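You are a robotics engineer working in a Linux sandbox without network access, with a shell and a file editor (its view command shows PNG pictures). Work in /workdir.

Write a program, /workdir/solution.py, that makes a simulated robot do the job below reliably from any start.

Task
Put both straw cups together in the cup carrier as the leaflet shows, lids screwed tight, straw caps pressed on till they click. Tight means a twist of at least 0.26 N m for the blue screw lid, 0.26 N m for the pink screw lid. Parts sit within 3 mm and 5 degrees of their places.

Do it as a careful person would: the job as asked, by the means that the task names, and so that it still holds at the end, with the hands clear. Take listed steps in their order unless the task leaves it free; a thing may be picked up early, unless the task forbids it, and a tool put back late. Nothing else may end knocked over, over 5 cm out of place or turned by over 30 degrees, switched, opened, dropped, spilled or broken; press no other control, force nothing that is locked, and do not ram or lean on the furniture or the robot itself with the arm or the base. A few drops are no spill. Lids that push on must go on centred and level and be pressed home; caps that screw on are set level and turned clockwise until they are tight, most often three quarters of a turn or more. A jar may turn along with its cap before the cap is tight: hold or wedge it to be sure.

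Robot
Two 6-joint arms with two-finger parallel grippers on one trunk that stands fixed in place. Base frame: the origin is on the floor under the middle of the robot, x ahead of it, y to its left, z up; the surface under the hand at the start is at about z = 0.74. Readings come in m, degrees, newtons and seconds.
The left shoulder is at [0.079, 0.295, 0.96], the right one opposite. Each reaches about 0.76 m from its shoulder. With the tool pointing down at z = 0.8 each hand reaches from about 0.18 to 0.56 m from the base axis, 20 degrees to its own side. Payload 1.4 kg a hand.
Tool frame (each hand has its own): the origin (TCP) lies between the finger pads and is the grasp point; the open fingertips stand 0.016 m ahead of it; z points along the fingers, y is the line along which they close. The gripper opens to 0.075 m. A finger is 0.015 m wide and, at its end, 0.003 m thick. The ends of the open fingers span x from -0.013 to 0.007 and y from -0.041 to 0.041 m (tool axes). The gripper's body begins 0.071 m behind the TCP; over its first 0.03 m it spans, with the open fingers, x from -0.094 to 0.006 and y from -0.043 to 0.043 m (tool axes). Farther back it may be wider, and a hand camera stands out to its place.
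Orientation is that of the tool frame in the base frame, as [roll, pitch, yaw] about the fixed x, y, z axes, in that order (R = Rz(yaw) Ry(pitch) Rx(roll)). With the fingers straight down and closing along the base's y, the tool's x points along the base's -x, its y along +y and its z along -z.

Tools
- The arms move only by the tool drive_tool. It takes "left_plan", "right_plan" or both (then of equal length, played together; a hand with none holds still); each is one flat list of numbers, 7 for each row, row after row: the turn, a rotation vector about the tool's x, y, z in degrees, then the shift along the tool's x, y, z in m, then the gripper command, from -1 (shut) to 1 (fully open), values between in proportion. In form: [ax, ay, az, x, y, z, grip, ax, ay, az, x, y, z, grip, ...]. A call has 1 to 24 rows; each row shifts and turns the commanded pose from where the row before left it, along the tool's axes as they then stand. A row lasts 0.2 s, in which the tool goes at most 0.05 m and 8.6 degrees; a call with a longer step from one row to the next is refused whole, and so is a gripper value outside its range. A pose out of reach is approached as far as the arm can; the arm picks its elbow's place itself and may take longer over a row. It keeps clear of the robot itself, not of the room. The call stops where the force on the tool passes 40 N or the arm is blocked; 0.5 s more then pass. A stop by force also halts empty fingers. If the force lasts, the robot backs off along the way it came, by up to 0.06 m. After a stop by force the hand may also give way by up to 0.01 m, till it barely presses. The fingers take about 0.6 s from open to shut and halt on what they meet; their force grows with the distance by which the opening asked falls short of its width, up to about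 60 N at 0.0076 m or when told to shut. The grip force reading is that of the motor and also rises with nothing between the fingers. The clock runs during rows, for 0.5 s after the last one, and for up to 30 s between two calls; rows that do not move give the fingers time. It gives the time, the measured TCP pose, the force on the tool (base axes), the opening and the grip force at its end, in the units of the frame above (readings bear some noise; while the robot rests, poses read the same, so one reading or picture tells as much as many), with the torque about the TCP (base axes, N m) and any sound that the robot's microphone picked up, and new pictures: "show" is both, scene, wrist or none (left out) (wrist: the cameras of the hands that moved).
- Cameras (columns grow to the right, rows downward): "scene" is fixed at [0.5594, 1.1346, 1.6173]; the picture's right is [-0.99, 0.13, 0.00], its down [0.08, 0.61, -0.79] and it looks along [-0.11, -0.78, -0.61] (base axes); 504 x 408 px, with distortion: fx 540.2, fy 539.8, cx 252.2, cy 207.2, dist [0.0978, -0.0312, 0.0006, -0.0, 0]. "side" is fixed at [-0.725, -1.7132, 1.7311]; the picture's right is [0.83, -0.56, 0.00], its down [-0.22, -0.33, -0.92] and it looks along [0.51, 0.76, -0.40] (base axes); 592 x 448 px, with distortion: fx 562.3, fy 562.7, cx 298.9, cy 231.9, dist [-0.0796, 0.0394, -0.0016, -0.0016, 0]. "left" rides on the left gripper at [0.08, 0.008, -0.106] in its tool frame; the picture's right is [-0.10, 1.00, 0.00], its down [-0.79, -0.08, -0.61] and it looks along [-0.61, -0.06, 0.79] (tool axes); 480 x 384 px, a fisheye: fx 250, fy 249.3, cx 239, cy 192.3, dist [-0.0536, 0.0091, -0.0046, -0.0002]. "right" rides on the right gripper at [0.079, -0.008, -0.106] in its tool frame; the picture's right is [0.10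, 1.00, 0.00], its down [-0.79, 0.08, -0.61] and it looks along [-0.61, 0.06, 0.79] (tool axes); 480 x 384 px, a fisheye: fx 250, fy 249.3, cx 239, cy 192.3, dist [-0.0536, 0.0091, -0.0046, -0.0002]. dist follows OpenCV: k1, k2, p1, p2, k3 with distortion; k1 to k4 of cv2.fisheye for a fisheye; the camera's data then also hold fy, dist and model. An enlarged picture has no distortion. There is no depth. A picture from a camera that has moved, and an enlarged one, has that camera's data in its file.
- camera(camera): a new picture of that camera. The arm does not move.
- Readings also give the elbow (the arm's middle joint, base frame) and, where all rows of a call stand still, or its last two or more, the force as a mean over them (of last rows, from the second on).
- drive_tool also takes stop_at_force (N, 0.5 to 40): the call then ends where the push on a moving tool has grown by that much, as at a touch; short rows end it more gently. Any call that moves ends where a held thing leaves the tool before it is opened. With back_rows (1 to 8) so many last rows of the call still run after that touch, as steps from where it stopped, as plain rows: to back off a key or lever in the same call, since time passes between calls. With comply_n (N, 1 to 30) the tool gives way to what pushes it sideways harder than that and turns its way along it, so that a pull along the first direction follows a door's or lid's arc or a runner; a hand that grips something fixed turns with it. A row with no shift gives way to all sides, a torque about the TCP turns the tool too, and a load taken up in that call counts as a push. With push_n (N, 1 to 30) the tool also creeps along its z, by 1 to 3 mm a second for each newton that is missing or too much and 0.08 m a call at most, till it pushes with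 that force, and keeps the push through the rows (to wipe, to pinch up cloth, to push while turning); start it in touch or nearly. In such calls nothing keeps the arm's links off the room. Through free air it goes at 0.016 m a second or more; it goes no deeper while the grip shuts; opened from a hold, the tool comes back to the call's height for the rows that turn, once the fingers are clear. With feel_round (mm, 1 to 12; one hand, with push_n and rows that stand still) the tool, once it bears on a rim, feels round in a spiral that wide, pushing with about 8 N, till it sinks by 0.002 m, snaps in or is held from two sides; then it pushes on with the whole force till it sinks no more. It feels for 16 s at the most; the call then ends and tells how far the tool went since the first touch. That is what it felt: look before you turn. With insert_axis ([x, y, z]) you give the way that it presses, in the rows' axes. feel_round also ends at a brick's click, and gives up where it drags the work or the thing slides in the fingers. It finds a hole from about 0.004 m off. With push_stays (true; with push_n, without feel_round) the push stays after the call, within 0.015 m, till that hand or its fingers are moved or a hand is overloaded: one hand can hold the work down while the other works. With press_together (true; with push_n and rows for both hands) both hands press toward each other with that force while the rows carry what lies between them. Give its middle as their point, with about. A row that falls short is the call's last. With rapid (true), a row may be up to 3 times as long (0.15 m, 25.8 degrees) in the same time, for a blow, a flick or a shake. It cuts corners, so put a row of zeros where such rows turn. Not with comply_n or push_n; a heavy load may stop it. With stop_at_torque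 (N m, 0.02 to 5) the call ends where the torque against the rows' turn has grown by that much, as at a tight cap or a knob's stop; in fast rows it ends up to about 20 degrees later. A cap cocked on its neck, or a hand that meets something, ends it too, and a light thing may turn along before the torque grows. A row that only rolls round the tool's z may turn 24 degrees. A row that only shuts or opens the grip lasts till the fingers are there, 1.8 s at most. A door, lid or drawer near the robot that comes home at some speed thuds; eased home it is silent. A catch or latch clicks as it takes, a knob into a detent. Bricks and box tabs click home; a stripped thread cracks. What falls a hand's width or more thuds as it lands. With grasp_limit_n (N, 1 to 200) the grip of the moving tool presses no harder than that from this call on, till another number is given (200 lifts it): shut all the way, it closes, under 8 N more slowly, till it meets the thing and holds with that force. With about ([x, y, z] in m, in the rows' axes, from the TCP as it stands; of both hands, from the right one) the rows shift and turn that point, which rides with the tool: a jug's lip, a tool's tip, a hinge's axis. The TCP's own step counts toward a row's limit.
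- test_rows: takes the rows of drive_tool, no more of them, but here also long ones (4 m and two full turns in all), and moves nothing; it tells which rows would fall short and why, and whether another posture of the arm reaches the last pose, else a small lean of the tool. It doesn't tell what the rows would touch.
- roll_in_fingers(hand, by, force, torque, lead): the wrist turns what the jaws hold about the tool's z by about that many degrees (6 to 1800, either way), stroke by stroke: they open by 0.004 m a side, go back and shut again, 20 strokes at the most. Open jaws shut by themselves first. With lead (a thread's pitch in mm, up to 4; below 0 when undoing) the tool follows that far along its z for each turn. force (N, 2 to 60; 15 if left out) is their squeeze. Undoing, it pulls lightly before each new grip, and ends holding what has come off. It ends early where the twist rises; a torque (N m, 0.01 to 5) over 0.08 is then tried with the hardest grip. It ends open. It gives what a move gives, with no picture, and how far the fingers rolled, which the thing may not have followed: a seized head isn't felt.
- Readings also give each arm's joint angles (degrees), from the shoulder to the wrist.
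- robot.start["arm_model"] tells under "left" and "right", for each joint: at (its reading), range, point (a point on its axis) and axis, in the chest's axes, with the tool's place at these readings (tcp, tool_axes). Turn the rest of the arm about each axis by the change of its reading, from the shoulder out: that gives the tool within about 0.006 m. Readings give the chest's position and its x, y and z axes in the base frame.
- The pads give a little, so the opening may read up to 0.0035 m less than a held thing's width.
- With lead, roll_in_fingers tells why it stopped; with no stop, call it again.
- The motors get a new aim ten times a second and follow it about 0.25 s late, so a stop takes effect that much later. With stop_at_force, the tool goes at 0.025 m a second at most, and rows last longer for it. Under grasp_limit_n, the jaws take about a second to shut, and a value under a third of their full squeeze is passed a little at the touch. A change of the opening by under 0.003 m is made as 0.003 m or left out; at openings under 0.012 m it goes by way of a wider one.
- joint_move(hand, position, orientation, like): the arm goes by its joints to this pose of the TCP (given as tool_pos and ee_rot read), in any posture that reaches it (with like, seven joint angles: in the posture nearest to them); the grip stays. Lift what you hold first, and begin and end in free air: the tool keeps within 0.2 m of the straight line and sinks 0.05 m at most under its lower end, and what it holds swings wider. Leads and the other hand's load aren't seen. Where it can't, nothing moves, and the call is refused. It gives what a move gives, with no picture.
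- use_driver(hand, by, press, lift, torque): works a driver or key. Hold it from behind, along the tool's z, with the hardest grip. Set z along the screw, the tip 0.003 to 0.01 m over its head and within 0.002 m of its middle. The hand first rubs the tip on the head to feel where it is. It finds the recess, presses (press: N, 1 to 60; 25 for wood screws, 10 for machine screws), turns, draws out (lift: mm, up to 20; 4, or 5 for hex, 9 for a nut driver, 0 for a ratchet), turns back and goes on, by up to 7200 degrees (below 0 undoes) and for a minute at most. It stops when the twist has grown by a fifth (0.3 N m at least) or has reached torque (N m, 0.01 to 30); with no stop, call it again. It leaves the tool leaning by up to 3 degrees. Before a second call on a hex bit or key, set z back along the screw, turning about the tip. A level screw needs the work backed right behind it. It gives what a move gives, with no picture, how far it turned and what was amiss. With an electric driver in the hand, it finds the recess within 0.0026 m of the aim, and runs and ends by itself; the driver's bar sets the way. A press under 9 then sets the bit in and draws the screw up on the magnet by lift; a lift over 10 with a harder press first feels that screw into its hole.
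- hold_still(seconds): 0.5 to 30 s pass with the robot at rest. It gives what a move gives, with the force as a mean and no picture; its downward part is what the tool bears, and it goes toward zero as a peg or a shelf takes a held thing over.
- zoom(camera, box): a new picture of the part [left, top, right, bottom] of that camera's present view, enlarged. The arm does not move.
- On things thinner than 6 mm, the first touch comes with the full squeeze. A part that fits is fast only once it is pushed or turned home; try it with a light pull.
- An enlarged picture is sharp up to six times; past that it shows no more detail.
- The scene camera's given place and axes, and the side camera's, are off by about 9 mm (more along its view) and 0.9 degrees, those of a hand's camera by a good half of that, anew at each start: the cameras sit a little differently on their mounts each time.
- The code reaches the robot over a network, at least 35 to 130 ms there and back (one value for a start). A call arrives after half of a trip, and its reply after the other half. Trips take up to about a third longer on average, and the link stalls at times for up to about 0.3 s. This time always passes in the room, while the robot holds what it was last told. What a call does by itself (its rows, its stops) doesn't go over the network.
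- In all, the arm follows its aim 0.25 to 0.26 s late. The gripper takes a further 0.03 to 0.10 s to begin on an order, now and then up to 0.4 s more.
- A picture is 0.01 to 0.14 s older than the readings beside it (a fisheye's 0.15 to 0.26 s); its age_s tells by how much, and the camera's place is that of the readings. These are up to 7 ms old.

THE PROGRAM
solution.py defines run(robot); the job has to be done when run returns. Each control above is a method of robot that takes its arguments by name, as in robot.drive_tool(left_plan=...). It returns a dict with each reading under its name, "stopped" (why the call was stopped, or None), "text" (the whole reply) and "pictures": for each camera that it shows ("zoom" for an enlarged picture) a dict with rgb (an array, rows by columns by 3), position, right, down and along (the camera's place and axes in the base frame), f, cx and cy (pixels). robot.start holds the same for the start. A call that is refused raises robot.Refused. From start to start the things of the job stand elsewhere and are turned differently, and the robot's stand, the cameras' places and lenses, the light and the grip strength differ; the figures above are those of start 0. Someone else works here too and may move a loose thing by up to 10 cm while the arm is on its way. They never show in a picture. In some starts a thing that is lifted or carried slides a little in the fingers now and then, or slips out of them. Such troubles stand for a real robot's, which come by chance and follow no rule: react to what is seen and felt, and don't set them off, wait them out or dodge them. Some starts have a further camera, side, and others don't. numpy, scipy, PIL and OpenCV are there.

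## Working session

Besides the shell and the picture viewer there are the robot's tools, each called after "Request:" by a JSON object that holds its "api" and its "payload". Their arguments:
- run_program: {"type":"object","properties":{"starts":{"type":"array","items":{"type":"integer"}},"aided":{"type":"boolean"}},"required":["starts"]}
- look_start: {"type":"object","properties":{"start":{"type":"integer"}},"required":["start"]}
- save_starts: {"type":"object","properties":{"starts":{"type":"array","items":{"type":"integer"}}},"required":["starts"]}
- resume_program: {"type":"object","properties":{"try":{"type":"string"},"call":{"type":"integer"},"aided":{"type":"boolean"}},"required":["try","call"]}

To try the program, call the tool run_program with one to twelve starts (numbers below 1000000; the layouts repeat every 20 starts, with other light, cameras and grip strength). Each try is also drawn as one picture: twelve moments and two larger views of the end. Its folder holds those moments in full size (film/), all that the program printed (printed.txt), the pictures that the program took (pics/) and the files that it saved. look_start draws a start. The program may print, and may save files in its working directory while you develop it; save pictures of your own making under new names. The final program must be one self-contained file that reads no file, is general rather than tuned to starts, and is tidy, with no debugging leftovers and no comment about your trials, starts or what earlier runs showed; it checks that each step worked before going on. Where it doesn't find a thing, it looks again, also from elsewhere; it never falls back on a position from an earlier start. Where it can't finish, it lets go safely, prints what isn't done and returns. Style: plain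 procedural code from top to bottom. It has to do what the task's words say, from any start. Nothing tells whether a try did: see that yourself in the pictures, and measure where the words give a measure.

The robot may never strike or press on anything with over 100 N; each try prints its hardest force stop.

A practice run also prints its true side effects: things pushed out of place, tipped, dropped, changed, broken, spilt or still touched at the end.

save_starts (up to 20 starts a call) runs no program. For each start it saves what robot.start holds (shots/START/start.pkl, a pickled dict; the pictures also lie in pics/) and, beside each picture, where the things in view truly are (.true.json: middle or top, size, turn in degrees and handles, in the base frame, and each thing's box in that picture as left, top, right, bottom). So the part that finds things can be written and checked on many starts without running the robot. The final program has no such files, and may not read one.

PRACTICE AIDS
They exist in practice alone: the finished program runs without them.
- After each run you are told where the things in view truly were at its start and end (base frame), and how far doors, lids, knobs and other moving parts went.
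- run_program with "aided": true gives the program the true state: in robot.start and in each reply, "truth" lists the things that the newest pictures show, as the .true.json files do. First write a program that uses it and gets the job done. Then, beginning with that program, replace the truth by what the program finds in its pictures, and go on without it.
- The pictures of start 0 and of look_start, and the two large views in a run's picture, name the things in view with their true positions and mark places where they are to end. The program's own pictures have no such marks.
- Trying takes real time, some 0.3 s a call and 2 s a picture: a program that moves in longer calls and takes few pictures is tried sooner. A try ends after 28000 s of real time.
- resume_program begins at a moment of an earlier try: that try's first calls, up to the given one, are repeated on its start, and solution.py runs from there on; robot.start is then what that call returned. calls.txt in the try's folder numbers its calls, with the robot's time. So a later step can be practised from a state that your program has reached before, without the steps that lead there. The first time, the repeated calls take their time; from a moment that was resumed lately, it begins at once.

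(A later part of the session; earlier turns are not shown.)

```bash
cd /workdir; cat src/a_base.py src/c_motion.py
```

```text
"""Put two straw cups together in their carrier.

The hand cameras find the parts by fitting their known outlines. The same fit tells where
each hand truly is, so the arms' errors are learnt on the way. Lengths are in metres (shape
tables in millimetres), angles in degrees unless a rotation vector holds them.
"""
from collections import namedtuple
from contextlib import suppress
from itertools import combinations, product

import cv2
import numpy as np
from scipy.linalg import block_diag
from scipy.spatial.distance import cdist
from scipy.spatial.transform import Rotation

TABLE = 0.74
UP = np.array([0.0, 0.0, 1.0])
HANDS = ("left", "right")
COLOURS = ("blue", "pink")

things = {}
arms = {}
errors = {}
heard = []


class Trouble(Exception):
    """A step did not work out."""


# ---------------------------------------------------------------- geometry

def rot(vector):
    return cv2.Rodrigues(np.asarray(vector, float))[0]


def rotvec(R):
    return Rotation.from_matrix(R).as_rotvec()


def about(axis, degrees):
    return rot(np.radians(degrees) * np.eye(3)["xyz".index(axis)])


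def unit(v):
    return v / (np.linalg.norm(v, axis=-1, keepdims=True) + 1e-12)


def skew(v):
    return np.array([[0, -v[2], v[1]], [v[2], 0, -v[0]], [-v[1], v[0], 0]])


def angle(a, b):
    return np.degrees(np.arccos(np.clip(unit(a) @ unit(b), -1, 1)))


def swing(a, b):
    """The shortest turn that takes direction a to direction b."""
    return rot(unit(np.cross(a, b)) * np.radians(angle(a, b)))


def compose(a, b):
    return a[0] + a[1] @ b[0], a[1] @ b[1]


def inverse(a):
    return -a[1].T @ a[0], a[1].T


def shifted(pose, by):
    return pose[0] + by, pose[1]


def twisted(pose, twist):
    return pose[0] + twist[3:], rot(twist[:3]) @ pose[1]


def twist_between(a, b):
    return np.r_[rotvec(b[1] @ a[1].T), b[0] - a[0]]


# ---------------------------------------------------------------- the arms' kinematics

SIDE = {"left": 1, "right": -1}
FINGERS_DOWN = np.diag([-1.0, 1.0, -1.0])
WRIST_TO_TCP = np.array([-0.044, 0.0, -0.1663])
JOINT_LOW = np.array([-140.0, -88, 2, -88, -88, -118])
JOINT_HIGH = np.array([140.0, 118, 175, 88, 88, 118])


def arm_base(hand):
    return np.array([0.06, 0.3 * SIDE[hand], 0.96])


def chain(hand, q):
    """A point on each joint's axis, the axes, and the tool's pose."""
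    base = arm_base(hand)
    R1 = about("z", q[0])
    shoulder = base + 0.02 * R1[:, 0]
    elbow = shoulder + 0.264 * (R1 @ about("y", q[1]))[:, 2]
    forearm_end = elbow + R1 @ about("y", q[1] + q[2] - 90) @ [0.245, 0, 0.06]
    R4 = R1 @ about("y", q[1] + q[2] + q[3] - 180)
    wrist = forearm_end - 0.074 * R4[:, 2]
    R6 = R4 @ about("x", q[4]) @ about("z", q[5])
    points = np.array([base, shoulder, elbow, forearm_end, wrist, wrist])
    axes = np.array([UP, R1[:, 1], R1[:, 1], R1[:, 1], R4[:, 0], R6[:, 2]])
    return points, axes, (wrist + R6 @ WRIST_TO_TCP, R6 @ FINGERS_DOWN)


def tool_at(hand, q):
    return chain(hand, q)[2]


def jacobian(hand, q):
    points, axes, (tcp, _) = chain(hand, q)
    return np.vstack([axes.T, np.cross(axes, tcp - points).T])


def joints_for(hand, pose):
    """The joint angles for a tool pose; out of reach, the elbow's is beyond its range."""
    G = pose[1] @ FINGERS_DOWN
    w = pose[0] - G @ WRIST_TO_TCP - arm_base(hand)
    turn = np.degrees(np.arctan2(w[1], w[0]))
    M = about("z", -turn) @ G
    pitch = np.arctan2(M[0, 2], M[2, 2])
    lean, roll = -np.arcsin(np.clip(M[1, 2], -1, 1)), np.arctan2(M[1, 0], M[1, 1])
    out, up = np.hypot(w[0], w[1]) - 0.02 + 0.074 * np.sin(pitch), w[2] + 0.074 * np.cos(pitch)
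    span, upper, fore = np.hypot(out, up), 0.264, np.hypot(0.245, 0.06)
    bend = np.arccos(np.clip((span ** 2 - upper ** 2 - fore ** 2) / (2 * upper * fore), -1, 1))
    lift = np.arctan2(out, up) - np.arctan2(fore * np.sin(bend), upper + fore * np.cos(bend))
    lift, bend, pitch, lean, roll = np.degrees([lift, bend, pitch, lean, roll])
    elbow = bend + 13.76
    q = np.array([turn, lift, elbow, pitch - lift - elbow + 180, lean, roll])
    if span > upper + fore:
        q[2] = 1 - 1000 * (span - upper - fore)
    return q


def joint_room(q):
    """Degrees to the nearest joint limit; a nearly straight elbow counts as one."""
    return min((q - JOINT_LOW).min(), (JOINT_HIGH - q).min(), (q[2] - 24) / 2)


# ---------------------------------------------------------------- where the hands truly are
# The true pose differs from the read one by a twist. That twist is a Gaussian process over
# the postures: offsets and slow drifts of the joints, their play, and errors of the mounts.

JOINT_OFFSET = np.radians([1.0, 1.0, 1.2, 2.0, 2.0, 3.0])
JOINT_DRIFT = np.radians([0.3, 0.4, 0.4, 0.5, 0.5, 0.5])
JOINT_PLAY = np.radians([0.15, 0.12, 0.12, 0.2, 0.2, 0.25])
MOUNT_ERROR = np.r_[np.radians([0.7, 0.7, 0.7]), 0.003, 0.003, 0.003]
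TOOL_ERROR = np.r_[np.radians([0.7, 0.7, 0.7]), 0.001, 0.001, 0.001]
LOOSE_ERROR = np.r_[np.radians([0.3, 0.3, 0.3]), 0.001, 0.001, 0.001]
MAP_ERROR = np.r_[0, 0, np.radians(3), 0.02, 0.02, 0.005]


def posture(hand, q):
    """What the error process needs to know about a posture."""
    tcp, R = tool_at(hand, q)

    def lever(point):
        return np.block([[np.eye(3), np.zeros((3, 3))], [-skew(tcp - point), np.eye(3)]])

    J = jacobian(hand, q)
    fixed = np.hstack([J * JOINT_OFFSET, lever(arm_base(hand)) * MOUNT_ERROR,
                       np.kron(np.eye(2), R) * TOOL_ERROR])
    return dict(hand=hand, q=q, J=J, fixed=fixed, map=lever([0.45, 0, TABLE]) * MAP_ERROR,
                travel=arms[hand]["travel"] + abs(q - arms[hand]["q"]))


def covariance(rows, columns):
    def stack(postures, key):
        return np.array([p[key] for p in postures])

    def outer(key, weight=None):
        a, b = stack(rows, key), stack(columns, key)
        if weight is None:
            return np.einsum("aik,bjk->aibj", a, b)
        return np.einsum("aik,abk,bjk->aibj", a, weight, b)

    apart = stack(rows, "q")[:, None] - stack(columns, "q")
    near = np.exp(-0.5 * ((apart / 45) ** 2).sum(2))
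    moved = abs(stack(rows, "travel")[:, None] - stack(columns, "travel"))
    joints = near[..., None] * JOINT_DRIFT ** 2 + np.exp(-moved / 6) * JOINT_PLAY ** 2
    own = outer("fixed") + outer("J", joints) + np.einsum("ab,ij->aibj", near, np.diag(LOOSE_ERROR ** 2))
    same = stack(rows, "hand")[:, None] == stack(columns, "hand")
    return (own * same[:, None, :, None] + outer("map")).reshape(6 * len(rows), -1)


def learn(fixes):
    """Take in fixes: postures with the information on their twist, and that times the twist (evidence)."""
    own = [[fix for fix in errors.get("fixes", []) + fixes if fix["hand"] == hand] for hand in HANDS]
    fixes = [fix for series in own for fix in series[:6] + series[6:][-34:]]
    known = block_diag(*[fix["information"] for fix in fixes])
    gain = np.linalg.inv(np.eye(len(known)) + known @ covariance(fixes, fixes))
    errors.update(fixes=fixes, weights=gain @ np.concatenate([fix["evidence"] for fix in fixes]), certainty=gain @ known)


def errors_at(postures):
    """The expected twists from the read poses to the true ones, and their covariance."""
    prior = covariance(postures, postures)
    if not errors:
        return np.zeros((len(postures), 6)), prior
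    link = covariance(postures, errors["fixes"])
    return (link @ errors["weights"]).reshape(-1, 6), prior - link @ errors["certainty"] @ link.T


def true_pose(hand, q=None):
    q = arms[hand]["q"] if q is None else q
    return twisted(tool_at(hand, q), errors_at([posture(hand, q)])[0][0])


def true_joints(hand, pose):
    """The joint readings at which the tool truly has this pose."""
    q = joints_for(hand, pose)
    for _ in range(2):
        q = joints_for(hand, twisted(pose, -errors_at([posture(hand, q)])[0][0]))
    return q


# ---------------------------------------------------------------- room for the arms

# The robot's own plate, and what lies beyond the work table: lowest and highest corners.
KEEP_OUT = np.array([[(-0.2, -0.5, 0.8), (0.175, 0.5, 0.895)], [(0.79, -1, 0.7), (1.2, 1, 0.9)],
                     [(0, 0.67, 0.7), (1.2, 1, 0.85)], [(0, -1, 0.7), (1.2, -0.67, 0.85)]])
BODY = np.array([(x, y, -86, 18) for x in (-77, -44, -11) for y in (-36, -12, 12, 36)]
                + [(-44, 0, z, 33) for z in (-115, -145)]
                + [(15, 0, -114, 14), (45, 0, -114, 12), (87, 0, -116, 23)]) / 1000
FINGER = np.array([(x, thick / 2, z, thick / 2)
                   for z, thick in ((14, 3), (7, 4), (0, 5), (-8, 7), (-16, 9), (-26, 15), (-38, 22), (-54, 28))
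                   for x in np.linspace(7 - thick / 2, 0.87 * z - 18 + thick / 2, 4)]) / 1000


def placed(spheres, pose):
    return np.c_[spheres[:, :3] @ pose[1].T + pose[0], spheres[:, 3]]


def arm_spheres(hand, q, gap):
    """Spheres (x, y, z, radius) that fill the arm, and those that fill its fingers."""
    points, axes, tool = chain(hand, q)
    links = np.vstack([np.linspace(points[2], points[3], 6), points[4], points[4] + 0.05 * axes[4]])
    finger = FINGER + [0, gap / 2, 0, 0]
    return (np.vstack([np.c_[links, np.full(len(links), 0.036)], placed(BODY, tool)]),
            placed(np.vstack([finger, finger * [1, -1, 1, 1]]), tool))


def load_spheres(hand):
    """Points all over what a hand holds, in its tool frame."""
    spheres, part = [], things.get(held_by(hand))
    if part is None:
        return np.zeros((0, 4))
    for radius, low, high in solids(part["kind"]):
        for z in np.linspace(low, high, 2 + int((high - low) / 0.015)):
            turns = np.linspace(0, 2 * np.pi, 12 if radius > 0.01 else 3, endpoint=False)
            spheres += [(radius * np.cos(turn), radius * np.sin(turn), z, 0) for turn in turns]
    return placed(np.array(spheres), part["in_hand"])


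def boxes_of(named, boxes=()):
    """Things as rounded boxes: names, middles, axes, half sizes and radii."""
    boxes = list(boxes)
    for name, thing in named.items():
        p, R = thing["pose"]
        for solid in solids(thing["kind"]):
            radius, low, high = (solid[0], solid[1] * UP, solid[2] * UP) if len(solid) == 3 else (0, *solid)
            boxes.append((name, p + R @ (low + high) / 2, R, (high - low) / 2, radius))
    return dict(zip(("names", "middle", "axes", "half", "radius"), map(np.array, zip(*boxes))))


def obstacles(hand, leave_out=(), parked=True):
    """All that a hand may hit: the surroundings, the things and the other arm, parked or as it is."""
    fixed = [("", (low + high) / 2, np.eye(3), (high - low) / 2, 0) for low, high in KEEP_OUT]
    world = boxes_of({name: thing for name, thing in things.items() if name not in leave_out and not thing["held"]}, fixed)
    other = other_hand(hand)
    world["arm"] = arm_spheres(other, PARKED[other] if parked else joints_for(other, true_pose(other)), WIDE_OPEN)
    return world


def distances(spheres, world):
    """The distance of the spheres from each of the boxes."""
    beyond = np.maximum(abs((spheres[:, :3] - world["middle"][:, None]) @ world["axes"]) - world["half"][:, None], 0)
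    across = np.maximum(np.hypot(beyond[..., 0], beyond[..., 1]) - world["radius"][:, None], 0)
    return (np.hypot(across, beyond[..., 2]) - spheres[:, 3]).min(1)


def clearance(hand, q, gap, world, touching=None, load=None):
    """How far the arm and its load keep from everything; the fingers may be at the things in touching."""
    body, fingers = arm_spheres(hand, q, gap)
    if load is not None:
        fingers = np.vstack([fingers, placed(load, tool_at(hand, q))])
    gaps = [distances(body, world).min(), (body[:, 2] - body[:, 3]).min() - TABLE]
    if touching is None:
        gaps += [distances(fingers, world).min(), (fingers[:, 2] - fingers[:, 3]).min() - TABLE]
    else:
        gaps.append(distances(fingers, world)[~np.isin(world["names"], touching)].min())
    own, other = np.vstack([body, fingers[::3]]), np.vstack([world["arm"][0], world["arm"][1][::3]])
    return min(*gaps, (cdist(own[:, :3], other[:, :3]) - own[:, 3:] - other[:, 3]).min())


def raised(hand, q, lift):
    """The joints for the tool so much higher, tipped outward as far as the reach needs."""
    p, R = tool_at(hand, q)
    for tip in range(0, 60, 6):
        higher = joints_for(hand, (p + lift * UP, rot(-np.radians(tip) * about("z", q[0])[:, 1]) @ R))
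        if joint_room(higher) > min(3, joint_room(q) - 0.1):
            return higher
    return q


def dense(corners, degrees=2.5):
    path = [corners[0]]
    for a, b in zip(corners, corners[1:]):
        path += list(np.linspace(a, b, 2 + int(abs(b - a).max() / degrees))[1:])


def route(hand, goal):
    """A path of joint angles to a pose, over whatever stands between."""
    start, end, gap = joints_for(hand, true_pose(hand)), joints_for(hand, goal), arms[hand]["gap"]
    world, load = obstacles(hand, parked=False), load_spheres(hand)
    ends = [(tool_at(hand, q)[0], clearance(hand, q, gap, world, load=load) - 0.003) for q in (start, end)]
    lifts = (0, 0.04, 0.08, 0.13, 0.19)
    best, best_margin = None, -0.015
    for first, second in sorted(((a, b) for a in lifts for b in lifts), key=sum):
        path, margin = dense([start, raised(hand, start, first), raised(hand, end, second), end]), 1
        for q in path:
            wanted = min(0.03, *(room + 0.25 * np.linalg.norm((tool_at(hand, q)[0] - p)[:2]) for p, room in ends))
            margin = min(margin, clearance(hand, q, gap, world, load=load) - wanted)
            if margin <= best_margin:
                break
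        else:
            best, best_margin = path, margin
            if margin >= 0:
                break
    if best is None:
        raise Trouble(f"no free way for the {hand} hand")
    return best


# ---------------------------------------------------------------- moving
# Each joint is a spring with friction. Its command is set ahead of the wanted angle by the lag
# that friction causes, and by the deflection that gives a wanted force.

STIFFNESS = np.radians([80, 80, 80, 10, 10, 10])
FRICTION = np.array([0.3, 0.89, 0.51, 0.45, 0.44, 0.43])
FRICTION_ONSET = np.array([0.15, 0.05, 0.07, 0.11, 0.11, 0.08])
SAG = np.array([0, -0.24, 0, -0.07, 0, 0])
WIDE_OPEN = 0.075
PARKED = {hand: np.array([40.0 * SIDE[hand], -5, 100, 70, 0, 0]) for hand in HANDS}


def other_hand(hand):
    return HANDS[1 - HANDS.index(hand)]


def held_by(hand):
    return next((name for name, thing in things.items() if thing["held"] == hand), None)


def joints_read(reply, hand):
    turn = Rotation.from_euler("xyz", reply[hand + "_ee_rot"], degrees=True)
    return joints_for(hand, (np.array(reply[hand + "_tool_pos"]), turn.as_matrix()))


def note(reply):
    heard.append(reply.get("heard") or "")
    for hand, arm in arms.items():
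        q = joints_read(reply, hand)
        arm.update(q=q, travel=arm["travel"] + abs(q - arm["q"]), gap=reply[hand + "_finger_gap"],
                   force=np.array(reply[hand + "_ft_force"]), torque=np.array(reply[hand + "_torque"]))


def send(robot, aims, still=1, **options):
    """Command each hand through its list of joint angles."""
    plans, count = {}, max(map(len, aims.values())) + still
    for hand, path in aims.items():
        arm, rows = arms[hand], []
        for aim in path:
            step = twist_between(tool_at(hand, arm["aim"]), tool_at(hand, aim))
            pose = tool_at(hand, arm["aim"])
            parts = 1 + int(max(np.degrees(np.linalg.norm(step[:3])) / 8.5, np.linalg.norm(step[3:]) / 0.049))
            for _ in range(parts):
                rows.append([*np.degrees(step[:3] @ pose[1]) / parts, *step[3:] @ pose[1] / parts, arm["grip"]])
                pose = twisted(pose, step / parts)
            arm["aim"] = aim
        plans[hand], count = rows, max(count, len(rows) + still)
    for hand, rows in plans.items():
        rows += [[0] * 6 + [arms[hand]["grip"]]] * (count - len(rows))
    for i in range(0, count, 24):
        reply = robot.drive_tool(**{hand + "_plan": np.ravel(rows[i:i + 24]).tolist() for hand, rows in plans.items()},
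                                 **options)
        note(reply)
        if reply["stopped"]:
            for hand in aims:
                arms[hand].update(aim=arms[hand]["q"] + SAG, lag=np.zeros(6))
            raise Trouble(reply["stopped"])


def paced(hand, path, speed):
    """Points on a path of joint angles, one for each row, with a gentle start and end."""
    poses = [tool_at(hand, q) for q in path]
    steps = np.array([twist_between(a, b) for a, b in zip(poses, poses[1:])])
    rows = np.maximum(np.degrees(np.linalg.norm(steps[:, :3], axis=1)) / 7.5, np.linalg.norm(steps[:, 3:], axis=1) / speed / 0.2)
    along = np.r_[0, np.cumsum(rows + 1e-9)]
    count = int(along[-1] + 2.3) if along[-1] > 0.5 else 1
    pace = np.cumsum(np.minimum(1, 0.4 * np.minimum(np.arange(1, count + 1), np.arange(count, 0, -1))))
    return np.array([np.interp(pace / pace[-1] * along[-1], along, column) for column in np.transpose(path)]).T


def deflection(hand, q, force):
    """How far the command must lie ahead for the fingers to push down with a force."""
    push = -force * UP
    return jacobian(hand, q).T @ np.r_[np.cross(PINCH * tool_at(hand, q)[1][:, 2], push), push] / STIFFNESS


def follow(robot, paths, speed=0.22, still=1, force=0):
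    """Move along paths of joint angles, which are meant as those of an arm without errors."""
    aims = {}
    for hand, path in paths.items():
        arm, aims[hand] = arms[hand], []
        before = arm["q"]
        for point in paced(hand, path, speed):
            q = true_joints(hand, tool_at(hand, point))
            arm["lag"] = arm["lag"] + (np.sign(q - before) * FRICTION - arm["lag"]) * (1 - np.exp(-abs(q - before) / FRICTION_ONSET))
            aims[hand].append(np.clip(q + arm["lag"] + SAG + deflection(hand, q, force), JOINT_LOW, JOINT_HIGH))
            before = q
    send(robot, aims, still)


def settle_lag(hand, start):
    """After a free move, bring the believed command into line with where the arm has got to."""
    arm = arms[hand]
    trust = np.exp(-abs(arm["q"] - start) / 1.5)
    seen = np.clip(arm["aim"] - arm["q"] - SAG, -1.2 * FRICTION, 1.2 * FRICTION)
    arm["lag"] = trust * seen + (1 - trust) * arm["lag"]
    arm["aim"] = arm["q"] + arm["lag"] + SAG


def line(hand, goal):
    start = true_pose(hand)
    twist = twist_between(start, goal)
    count = 2 + int(np.linalg.norm(twist[3:]) / 0.01 + np.linalg.norm(twist[:3]) / 0.05)
    path = [joints_for(hand, twisted(start, share * twist)) for share in np.linspace(0, 1, count)]
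    if min(map(joint_room, path[1:])) < -1:
        raise Trouble(f"out of the {hand} hand's reach")
    return path


def move_freely(robot, paths, speed=0.22, still=1):
    starts = {hand: arms[hand]["q"] for hand in paths}
    follow(robot, paths, speed, still)
    for hand, start in starts.items():
        settle_lag(hand, start)


def move(robot, hand, goal, speed=0.1, still=1):
    """Move straight to a pose through free air."""
    move_freely(robot, {hand: line(hand, goal)}, speed, still)


def rise(robot, hand, lift):
    """Take the tool up, tipping it if the reach needs that."""
    q = joints_for(hand, true_pose(hand))
    path = [raised(hand, q, share * lift) for share in np.linspace(0, 1, 2 + int(lift / 0.01))]
    move_freely(robot, {hand: path}, 0.08)


def turn_joints(robot, hand, turns):
    """Turn some joints by a little, and leave the others stuck where they are."""
    arm = arms[hand]
    lag = np.where(turns == 0, arm["lag"], np.sign(turns) * FRICTION)
    rows = 1 + int(abs(turns).max() / 0.6)
    send(robot, {hand: np.linspace(arm["aim"], arm["aim"] + turns + 0.8 * (lag - arm["lag"]), rows + 1)[1:]})
    arm["lag"] = lag


def travel(robot, hand, goal):
    """Go to a pose over the things on the table."""
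    move_freely(robot, {hand: route(hand, goal)}, still=2)


def park(robot, hand):
    parked = tool_at(hand, PARKED[hand])
    if np.linalg.norm(true_pose(hand)[0] - parked[0]) > 0.04:
        travel(robot, hand, parked)


def set_gap(robot, hand, gap, rows=3):
    arms[hand]["grip"] = float(np.clip(2 * gap / WIDE_OPEN - 1, -1, 1))
    send(robot, {hand: []}, rows)


def shut(robot, hand, force):
    arms[hand]["grip"] = -1.0
    send(robot, {hand: []}, 5, grasp_limit_n=force)


def press(robot, hand, force, pose=None, rows=4, still=2):
    """Change the push on something that holds the tool at a pose."""
    arm = arms[hand]
    q = arm["q"] if pose is None else true_joints(hand, pose)
    arm["lag"] = np.zeros(6)
    send(robot, {hand: np.linspace(arm["aim"], q + SAG + deflection(hand, q, force), rows + 1)[1:]}, still)


def unload(robot, hand, pose=None):
    press(robot, hand, 0, pose, 3, 1)
    arms[hand]["lag"] = np.clip(arms[hand]["aim"] - arms[hand]["q"] - SAG, -FRICTION, FRICTION)
```

```bash
cd /workdir; cat src/b_vision.py
```

```text
# ---------------------------------------------------------------- shapes (mm)
# Round parts: the outer profile as (radius, height), from the bottom up, and rings marked on
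# them as (radius, height, face, which side is the brighter or coloured one).

PROFILE = {
    "bumper": [(28.6, 0), (29.55, 1.5), (29.55, 32)],
    "cup": [(24.3, 0), (26, 1.5), (26, 82), (24.2, 82), (24.2, 94)],
    "basket": [(19, 0), (19, 69.6), (23.5, 69.6), (23.5, 79)],
    "lid": [(29, 0), (29, 22), (27.3, 24.5), (8.2, 24.5), (8.2, 30)],
    "straw": [(3.9, 0), (3.9, 111.5), (6.7, 111.5), (6.7, 114.5), (3.9, 114.5), (3.9, 129), (3.4, 130)],
    "cap": [(9, 0), (9, 19), (5.3, 24)],
}
RINGS = {
    "bumper": [(26.35, 32, "top", 1)],
    "cup": [(20.45, 94, "top", 1)],
    "basket": [(17, 79, "top", 1)],
    "lid": [(5.5, 30, "top", 1)],
    "straw": [],
    "cap": [(4.5, 0, "bottom", 1)],
}
STRIPES = (47.9, 52.4, 56.9, 61.4, 65.9, 70.4)
CARRIER = (100, 49, 16.6)
POCKET = (52, 3, 30.5)
LABEL = (24, -44.7, -32)
STAND = (60, 30, 40)
LEAFLET = (210, 300, 30)
LEAFLET_DISC = (64, 137.5, 52, 21)
EXTENT = {"bumper": 0.034, "cup": 0.054, "basket": 0.046, "lid": 0.033, "straw": 0.066, "cap": 0.016,
          "carrier": 0.113, "stand": 0.075, "leaflet": 0.37}
CHANNEL = {"blue": 0, "pink": 1, "white": 2, "wood": 3}

# A finger, as (x, y beyond half the opening, z) in the tool frame.
FINGER_EDGE = [(7.3, 7.3, -14.4), (7.6, 1.85, 13.6), (5.8, 0.2, 15.4), (-5.5, 0.0, 14.6), (-33.1, 0.9, -17.3)]
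FINGER_BASE = [(4, 4, -56), (7, 25, -45), (7, 31, -66), (6, 7, -70), (-60, 5, -62), (-60, 31, -66)]
CAMERA_AT = np.array([0.0795, 0.0078, -0.1055])
FAINT_GRAIN = 0.0004

edge_cache = {}


def ring(radius, height, middle=(0, 0)):
    """Points on a level circle, and the radial directions there."""
    turn = np.linspace(0, 2 * np.pi, int(max(28, 2.2 * radius)), endpoint=False)
    radial = np.c_[np.cos(turn), np.sin(turn), 0 * turn]
    return radius * radial + [*middle, height], radial


def samples(points, along, inward, channel, face, other=None, grain=1):
    """Edge samples. With two faces they count where the outline runs, else where the face shows.

    Fine edges have a grain (m): they count only in a close fit, and where a pixel is smaller than that.
    """
    columns = [points, along, inward, face, face if other is None else other]
    flags = [channel, other is not None, grain]
    return np.hstack([np.broadcast_to(c, points.shape) for c in columns] + [np.tile(flags, (len(points), 1))])


def rectangle(x0, x1, y0, y1, height, channel, spacing, sign=1):
    corners = np.array([(x0, y0, height), (x1, y0, height), (x1, y1, height), (x0, y1, height)], float)
    sides = []
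    for a, b in zip(corners, np.roll(corners, -1, 0)):
        count = int(max(3, np.linalg.norm(b - a) / spacing))
        points = a + np.outer((np.arange(count) + 0.5) / count, b - a)
        sides.append(samples(points, unit(b - a), sign * np.cross(UP, unit(b - a)), channel, UP))
    return sides


def fixed_edges(kind, colour):
    """The edges of a thing that stay in place whichever way it is seen."""
    channel, light, edges = CHANNEL[colour], CHANNEL["white"], []
    if kind == "carrier":
        x, y, top = CARRIER
        edges += rectangle(-x, x, -y, y, top, light, 5)
        for name, middle in zip(COLOURS, (-POCKET[0], POCKET[0])):
            points, radial = ring(POCKET[2], top, (middle, POCKET[1]))
            edges.append(samples(points, np.cross(UP, radial), radial, light, UP, grain=0.002))
            edges += rectangle(middle - LABEL[0], middle + LABEL[0], *LABEL[1:], top, CHANNEL[name], 3)
    elif kind == "stand":
        x, y, top = STAND
        for height, face in ((top, UP), (0, -UP)):
            for side in rectangle(-x, x, -y, y, height, channel, 4):
                edges.append(samples(side[:, :3], side[:, 3:6], side[:, 6:9] - face, channel, face, -side[:, 6:9]))
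        for corner in np.array([(x, y, 0), (-x, y, 0), (x, -y, 0), (-x, -y, 0)]):
            points = corner + np.outer(np.linspace(3, top - 3, 8), UP)
            edges.append(samples(points, UP, -np.sign(corner), channel, *np.diag(np.sign(corner))[:2]))
    elif kind == "leaflet":
        for name, middle in zip(COLOURS, LEAFLET_DISC):
            points, radial = ring(LEAFLET_DISC[3], 0, (middle, LEAFLET_DISC[2]))
            edges.append(samples(points, np.cross(UP, radial), -radial, CHANNEL[name], UP))
            edges += rectangle(middle - 17, middle + 17, 18.5, 27.5, 0, CHANNEL[name], 4)
        edges += rectangle(30, 171.5, 15.5, 84.5, 0, light, 5, sign=-1)
    else:
        corners = np.array([(0, 0)] + PROFILE[kind] + [(0, PROFILE[kind][-1][1])], float)
        runs = unit(np.diff(corners, axis=0))
        for (radius, height), before, after in zip(corners[1:-1], runs[:-1], runs[1:]):
            if before[0] * after[1] - before[1] * after[0] > 0:
                points, radial = ring(radius, height)
                a, b = (run[1] * radial - run[0] * UP for run in (before, after))
                edges.append(samples(points, np.cross(UP, radial), -a - b, channel, a, b))
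        for radius, height, face, sign in RINGS[kind]:
            points, radial = ring(radius, height)
            edges.append(samples(points, np.cross(UP, radial), sign * radial, light, UP if face == "top" else -UP))
        for i, height in enumerate(STRIPES if kind == "cup" else ()):
            points, radial = ring(PROFILE["cup"][1][0], height)
            edges.append(samples(points, np.cross(UP, radial), UP if i % 2 else -UP, channel, radial, grain=0.0005)[::2])
    return np.vstack(edges)


def edges_of(thing, eye):
    """A thing's edges as seen from a point: places, directions, inward vectors, channels, outline flags, grains."""
    kind, (p, R) = thing["kind"], thing["pose"]
    key = kind, thing["colour"]
    if key not in edge_cache:
        edge_cache[key] = fixed_edges(*key)
    edges, eye = edge_cache[key], 1000 * R.T @ (eye - p)
    view = unit(eye - edges[:, :3])
    a, b = (view * edges[:, 9:12]).sum(1), (view * edges[:, 12:15]).sum(1)
    edges = [edges[np.where(edges[:, 16] > 0, a * b < 0, a > 0.2)]]
    profile = PROFILE.get(kind, [])
    for (radius, low), (radius_above, high) in zip(profile, profile[1:]):
        if radius == radius_above and np.hypot(*eye[:2]) > 1.3 * radius:
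            count = int(max(3, min(high - low, 60) / 2.5))
            heights = low + (high - low) * (np.arange(count) + 0.5) / count
            for sign in (-1, 1):
                turn = np.arctan2(eye[1], eye[0]) + sign * np.arccos(radius / np.hypot(*eye[:2]))
                radial = np.array([np.cos(turn), np.sin(turn), 0])
                edges.append(samples(radius * radial + np.outer(heights, UP), UP, -radial,
                                     CHANNEL[thing["colour"]], radial, radial))
    edges = np.vstack(edges)
    return (p + edges[:, :3] @ (thing.get("squeeze", np.eye(3)) @ R).T / 1000, edges[:, 3:6] @ R.T,
            edges[:, 6:9] @ R.T, edges[:, 15].astype(int), edges[:, 16] > 0, edges[:, 17])


def solids(kind):
    """A thing as cylinders (radius, low, high) or as one box (low corner, high corner)."""
    if kind in PROFILE:
        profile = PROFILE[kind]
        return [((r0 + r1) / 2000, z0 / 1000, z1 / 1000)
                for (r0, z0), (r1, z1) in zip(profile, profile[1:]) if z1 > z0]
    if kind == "leaflet":
        return [(np.array([-LEAFLET[0], 0, -6]) / 1000, np.array([LEAFLET[0], LEAFLET[1], 0]) / 1000)]
    size = np.array(CARRIER if kind == "carrier" else STAND) / 1000
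    return [(size * [-1, -1, 0], size)]


def middle(thing):
    kind = thing["kind"]
    return thing["pose"][0] + thing["pose"][1][:, 2] * (PROFILE[kind][-1][1] / 2000 if kind in PROFILE else 0.008)


def hidden(points, eye, among):
    """Which points have one of these things between them and the eye."""
    covered, sights, skin = np.zeros(len(points), bool), unit(points - eye), 0.0005
    for thing in among:
        toward = middle(thing) - eye
        near = np.flatnonzero(sights @ toward > np.sqrt(max(0, toward @ toward - EXTENT[thing["kind"]] ** 2)))
        if not len(near):
            continue
        p, R = thing["pose"]
        R = np.linalg.solve(thing["squeeze"], R) if "squeeze" in thing else R
        start, ray = (points[near] - p) @ R, (eye - points[near]) @ R + 1e-9
        for solid in solids(thing["kind"]):
            if len(solid) == 2:
                a, b = (solid[0] + skin - start) / ray, (solid[1] - skin - start) / ray
                enter, leave = np.minimum(a, b).max(1), np.maximum(a, b).min(1)
            else:
                radius, low, high = solid
                a, b = (low + skin / 2 - start[:, 2]) / ray[:, 2], (high - skin / 2 - start[:, 2]) / ray[:, 2]
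                run = (ray[:, :2] ** 2).sum(1)
                closest = -(start[:, :2] * ray[:, :2]).sum(1) / run
                half = np.sqrt(np.maximum(closest ** 2 - ((start[:, :2] ** 2).sum(1) - (radius - skin) ** 2) / run, 0))
                enter = np.maximum(np.minimum(a, b), closest - half)
                leave = np.minimum(np.maximum(a, b), closest + half)
            covered[near] |= np.minimum(leave, 1) > np.maximum(enter, 0) + 1e-6
    return covered


# ---------------------------------------------------------------- pictures

def nominal_mount(hand):
    s = SIDE[hand]
    return CAMERA_AT * [1, s, 1], about("z", 90 + 5.6 * s) @ about("x", -37.74)


def project(picture, points):
    """Pixels of points given in the camera's frame."""
    x, y, z = points.T
    if picture.get("model") == "fisheye":
        off = np.hypot(x, y) + 1e-12
        turn = np.minimum(np.arctan2(off, z), 1.6)
        scale = turn * np.polyval([*picture["dist"][::-1], 1], turn ** 2) / off
    else:
        scale = 1 / np.maximum(z, 1e-3)
    return np.c_[picture["f"] * x * scale + picture["cx"], picture.get("fy", picture["f"]) * y * scale + picture["cy"]]


def pixels(picture, camera, points):
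    return project(picture, (np.atleast_2d(points) - camera[0]) @ camera[1])


def on_level(picture, camera, at, height):
    """Where the rays through pixels of a fisheye picture meet a level plane."""
    x, y = (at[:, 0] - picture["cx"]) / picture["f"], (at[:, 1] - picture["cy"]) / picture["fy"]
    turn = off = np.hypot(x, y) + 1e-9
    for _ in range(5):
        turn = off / np.polyval([*picture["dist"][::-1], 1], turn ** 2)
    rays = np.c_[np.sin(turn) * x / off, np.sin(turn) * y / off, np.cos(turn)] @ camera[1].T
    return camera[0] + rays * (height - camera[0][2]) / np.minimum(rays[:, 2:], -1e-3)


def finger_points(outline, gap, side):
    return (np.array(outline) + [0, 500 * gap, 0]) * [1, side, 1] / 1000


def free_pixels(picture, mount, gap):
    """Where a picture shows neither the hand's own gripper nor the lens's dark corners."""
    height, width = picture["rgb"].shape[:2]
    free = np.full((height, width), 255, np.uint8)
    if picture.get("model") == "fisheye":
        v, u = np.mgrid[:height, :width]
        free[np.hypot(u - picture["cx"], v - picture["cy"]) > 236] = 0
    body = np.array([(x, y, z) for x in (0.008, -0.09) for y in (-0.05, 0, 0.05) for z in (-0.068, -0.13)])
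    parts = [body]
    for side in (-1, 1):
        edge, base = finger_points(FINGER_EDGE, gap, side), finger_points(FINGER_BASE, gap, side)
        parts += [edge, np.vstack([edge[[0, 3, 4]], base])]
    for part in parts:
        part = (part[:, None] + np.linspace(0, 1, 5)[:, None, None, None] * (part - part[:, None])).reshape(-1, 3)
        hull = cv2.convexHull(np.clip(pixels(picture, mount, part), -8000, 8000).astype(np.int32))
        cv2.fillConvexPoly(free, hull, 0)
    margin = 2 * int(1.5 + picture["f"] / 200) + 1
    return cv2.erode(free, np.ones((margin, margin), np.uint8), borderValue=0) > 0


def glare(rgb):
    """How near pixels are to being burnt out, from 0 to 1."""
    return np.clip((rgb.mean(-1) - 205) / 40, 0, 1)


def prepare(picture, hand, gap):
    """A picture with even colours and a mask of the pixels that show the room."""
    arm = arms[hand]
    image = cv2.GaussianBlur(picture["rgb"].astype(np.float32), (0, 0), 0.7 if picture["f"] < 400 else 1.1)
    return dict(picture, image=image * (1 + (arm["balance"] - 1) * (1 - glare(image))[..., None]),
                free=free_pixels(picture, arm["mount"], gap))


def tones(rgb):
    """How blue, how pink, how bright and how wood-coloured pixels are; a part's edge steps by about 1."""
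    r, g, b = np.moveaxis(rgb, -1, 0)
    total, washed = r + g + b + 30, 1 + 1.7 * glare(rgb)
    return np.stack([np.clip((b - r) / total / 0.25, 0, 1),
                     np.clip((r - g + np.minimum(b - g, 0)) / total / 0.09 * washed, 0, 1),
                     np.log(r + g + 20) / 0.22,
                     np.clip(np.minimum(r - b, 2.2 * (g - b)) / total / 0.28, 0, 1.5)], -1)


def find_edges(picture, at, inward, channel, faint, reach):
    """Along each line across an expected edge, the offset of the best step of the right kind.

    At a faint edge, which has its own colour behind it, any step in the shading will do.
    """
    offsets = np.arange(-np.ceil(reach) - 3, np.ceil(reach) + 3.1, 0.5)
    line = (at[:, None] + inward[:, None] * offsets[:, None]).astype(np.float32)
    rgb = cv2.remap(picture["image"], line[..., 0], line[..., 1], cv2.INTER_LINEAR, borderMode=cv2.BORDER_REPLICATE)
    free = cv2.remap(picture["free"].view(np.uint8), line[..., 0], line[..., 1], cv2.INTER_NEAREST)[:, 4:-4] > 0
    row = np.arange(len(at))
    tone = tones(rgb)[row, :, channel]
    change = rgb[:, 8:] - rgb[:, :-8]
    shading = np.linalg.norm(change, axis=2) / (np.linalg.norm(rgb[:, 4:-4], axis=2) + 40) / 0.07
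    step = np.clip(tone[:, 8:] - tone[:, :-8], np.minimum(shading, 0.8) * faint[:, None], 1.5)
    slope = ((rgb[:, 5:-3] - rgb[:, 3:-5]) * unit(change)).sum(2)
    offsets, peak = offsets[4:-4], np.zeros(step.shape, bool)
    peak[:, 1:-1] = (slope[:, 1:-1] >= slope[:, :-2]) & (slope[:, 1:-1] > np.maximum(slope[:, 2:], 1.5))
    score = peak * free * (step > 0.3) * step * np.exp(-0.5 * (offsets / reach) ** 2)
    best = np.clip(score.argmax(1), 1, len(offsets) - 2)
    before, top, after = (slope[row, best + k] for k in (-1, 0, 1))
    offset = offsets[best] + 0.25 * np.clip((before - after) / np.minimum(before - 2 * top + after, -1e-6), -1, 1)
    return offset, np.minimum(step[row, best], 1) * (score[row, best] > 0)


def measure(picture, camera, edges, reach):
    """Match edges in a picture: which are in view, their offsets and strengths, and d(offset)/d(point)."""
    points, along, inward, channel, faint = edges
    at = pixels(picture, camera, points)
    height, width = picture["free"].shape
    u, v = np.round(at).astype(int).T
    seen = picture["free"][np.clip(v, 0, height - 1), np.clip(u, 0, width - 1)]
    seen &= (points - camera[0]) @ camera[1][:, 2] > 0.02
    if not seen.any():
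        return seen, np.zeros(0), np.zeros(0), np.zeros((0, 3))
    at = at[seen]
    slopes = np.stack([pixels(picture, camera, points[seen] + d) - at for d in 1e-5 * np.eye(3)], 2) / 1e-5
    tangent = unit(np.einsum("nij,nj->ni", slopes, along[seen]))
    normal = np.c_[tangent[:, 1], -tangent[:, 0]]
    normal *= np.where(np.einsum("ni,nij,nj->n", normal, slopes, inward[seen]) < 0, -1, 1)[:, None]
    offset, strength = find_edges(picture, at, normal, channel[seen], faint[seen], reach)
    return seen, offset, strength, np.einsum("ni,nij->nj", normal, slopes)


def narrowing(widest):
    return [reach for reach in (22, 16, 12, 9, 7, 5, 4, 3, 2.5) if reach <= widest] + [2, 2]


def match(view, items, blockers, reach):
    """All matches of the items' edges in a view: points, owners, offsets, strengths and slopes."""
    camera = compose(view["tool"], view["mount"])
    parts = [edges_of(item, camera[0]) for item in items]
    owner = np.concatenate([np.full(len(part[0]), i) for i, part in enumerate(parts)])
    points, along, inward, channel, outline, grain = (np.concatenate(column) for column in zip(*parts))
    among, faint, found = [*items, *blockers], np.zeros(len(points), bool), []
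    clear = ~hidden(points, camera[0], among) & ((grain == 1) | (reach <= 3))
    for colour in {item["colour"] for item in items}:
        own = np.flatnonzero(clear & outline & (channel == CHANNEL[colour]))
        beyond = camera[0] + 3 * (points[own] - 0.0005 * unit(inward[own]) - camera[0])
        faint[own] = hidden(beyond, camera[0], [thing for thing in among if thing["colour"] == colour])
    grain = np.where(faint, FAINT_GRAIN, grain) / np.linalg.norm(points - camera[0], axis=1)
    for picture in view["pictures"]:
        zoom = max(1, picture["f"] / 250) ** (0.9 if reach > 3 else 0.6)
        use = np.flatnonzero(clear & (grain * picture["f"] > 1))
        seen, offset, strength, slope = measure(picture, camera, [a[use] for a in (points, along, inward, channel, faint)], reach * zoom)
        found.append((points[use[seen]], owner[use[seen]], offset / zoom, strength, slope / zoom))
    return [np.concatenate(column) for column in zip(*found)]


def fit(views, doubt, items, widest, blockers=()):
    """Fit the views' tool poses and the items' poses to the pictures, in place.

    doubt is the covariance of the tools about their "expected" poses. Each item is a thing with a covariance of its
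    own under "doubt"; a "held" one moves with the tool. The items get "shown" (edge samples in
    each view) and "fitting" (those of them that fit). Returns the covariance after the fit.
    """
    first = 6 * len(views)
    prior = block_diag(*[np.linalg.inv(block + 1e-12 * np.eye(len(block)))
                         for block in [doubt] + [item["doubt"] for item in items]])
    riding = np.array([bool(item.get("held")) for item in items])
    total = np.r_[np.ravel([twist_between(view["expected"], view["tool"]) for view in views]), np.zeros(6 * len(items))]
    for reach in narrowing(widest):
        pivots = np.array([item["pose"][0] + item["pose"][1][:, 2] * item.get("pivot", 0) for item in items])
        rows = []
        for v, view in enumerate(views):
            points, owner, offset, strength, slope = match(view, items, blockers, reach)
            J = np.zeros((len(points), len(prior)))
            J[:, 6 * v:6 * v + 6] = -np.c_[np.cross(points - view["tool"][0], slope), slope] * ~riding[owner, None]
            J[np.arange(len(points))[:, None], first + 6 * owner[:, None] + np.arange(6)] = np.c_[
                np.cross(points - pivots[owner], slope), slope]
            noise = (0.2 + 0.04 * reach) ** 2 + (0.0001 * np.linalg.norm(slope, axis=1)) ** 2
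            crowd = np.maximum(1, np.bincount(owner, minlength=len(items))[owner] / 30)
            rows.append((J, offset, strength / noise / crowd, owner * len(views) + v))
        J, offset, weight, group = (np.concatenate(column) for column in zip(*rows))
        step = np.zeros(len(prior))
        for width in (1, 0.6, 0.4, 0.3, 0.3):
            robust = weight / (1 + ((offset - J @ step) / (width * reach)) ** 2) ** 2
            information = J.T @ (J * robust[:, None]) + prior
            step = np.linalg.solve(information, J.T @ (robust * offset) - prior @ total)
        total += step
        before = views[0]["tool"]
        for view, twist in zip(views, step.reshape(-1, 6)):
            view["tool"] = twisted(view["tool"], twist)
        for item, pivot, twist, rides in zip(items, pivots, step[first:].reshape(-1, 6), riding):
            turn = rot(twist[:3])
            item["pose"] = pivot + twist[3:] + turn @ (item["pose"][0] - pivot), turn @ item["pose"][1]
            if rides:
                item["pose"] = compose(views[0]["tool"], compose(inverse(before), item["pose"]))
    fitting = (weight > 0) & (abs(offset - J @ step) < 1)
    for key, which in (("shown", group), ("fitting", group[fitting])):
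        for item, counts in zip(items, np.bincount(which, minlength=len(items) * len(views)).reshape(len(items), -1)):
            item[key] = counts
    return np.linalg.inv(information)


def support(item):
    return item["fitting"].sum() / max(1, item["shown"].sum())


def finger_edges(gap):
    rows = []
    for side in (-1, 1):
        corners = finger_points(FINGER_EDGE, gap, side)
        inside = corners[[0, 1, 3, 4]].mean(0)
        for a, b, count in zip(corners, corners[1:], (24, 6, 10, 24)):
            points = a + np.outer((np.arange(count) + 0.5) / count, b - a)
            rows.append(np.c_[points, np.tile(unit(b - a), (count, 1)), points - inside])
    rows = np.vstack(rows)
    return rows[:, :3], rows[:, 3:6], rows[:, 6:], np.full(len(rows), CHANNEL["white"]), np.zeros(len(rows), bool)


def calibrate_camera(hand, pictures, gap):
    """Find the camera's colour cast, and its true place on the hand from the open fingers."""
    mount = nominal_mount(hand)
    free = free_pixels(pictures[0], mount, gap)
    free[170:] = False
    grey = np.median(np.concatenate([picture["rgb"][free] for picture in pictures]), axis=0)
    arms[hand]["balance"] = (grey.mean() / grey).astype(np.float32)
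    brightest = np.max([picture["rgb"] for picture in pictures], axis=0).astype(np.float32)
    image = cv2.GaussianBlur(np.minimum(brightest, 0.8 * grey.mean()), (0, 0), 0.7)
    picture = dict(pictures[0], image=image, free=np.ones(free.shape, bool))
    edges, total = finger_edges(gap), np.zeros(6)
    prior = np.diag(np.r_[np.radians([0.35] * 3), [0.004] * 3] ** -2.0)
    for reach in narrowing(16):
        seen, offset, strength, slope = measure(picture, mount, edges, reach)
        J, step = -np.c_[np.cross(edges[0][seen] - mount[0], slope), slope], np.zeros(6)
        for width in (1, 0.6, 0.4, 0.3):
            weight = strength / (1 + ((offset - J @ step) / (width * reach)) ** 2) / (0.25 * reach) ** 2
            step = np.linalg.solve(J.T @ (J * weight[:, None]) + prior, J.T @ (weight * offset) - prior @ total)
        mount, total = twisted(mount, step), total + step
    arms[hand]["mount"] = mount
    return np.mean((strength > 0) & (abs(offset) < 1))
```

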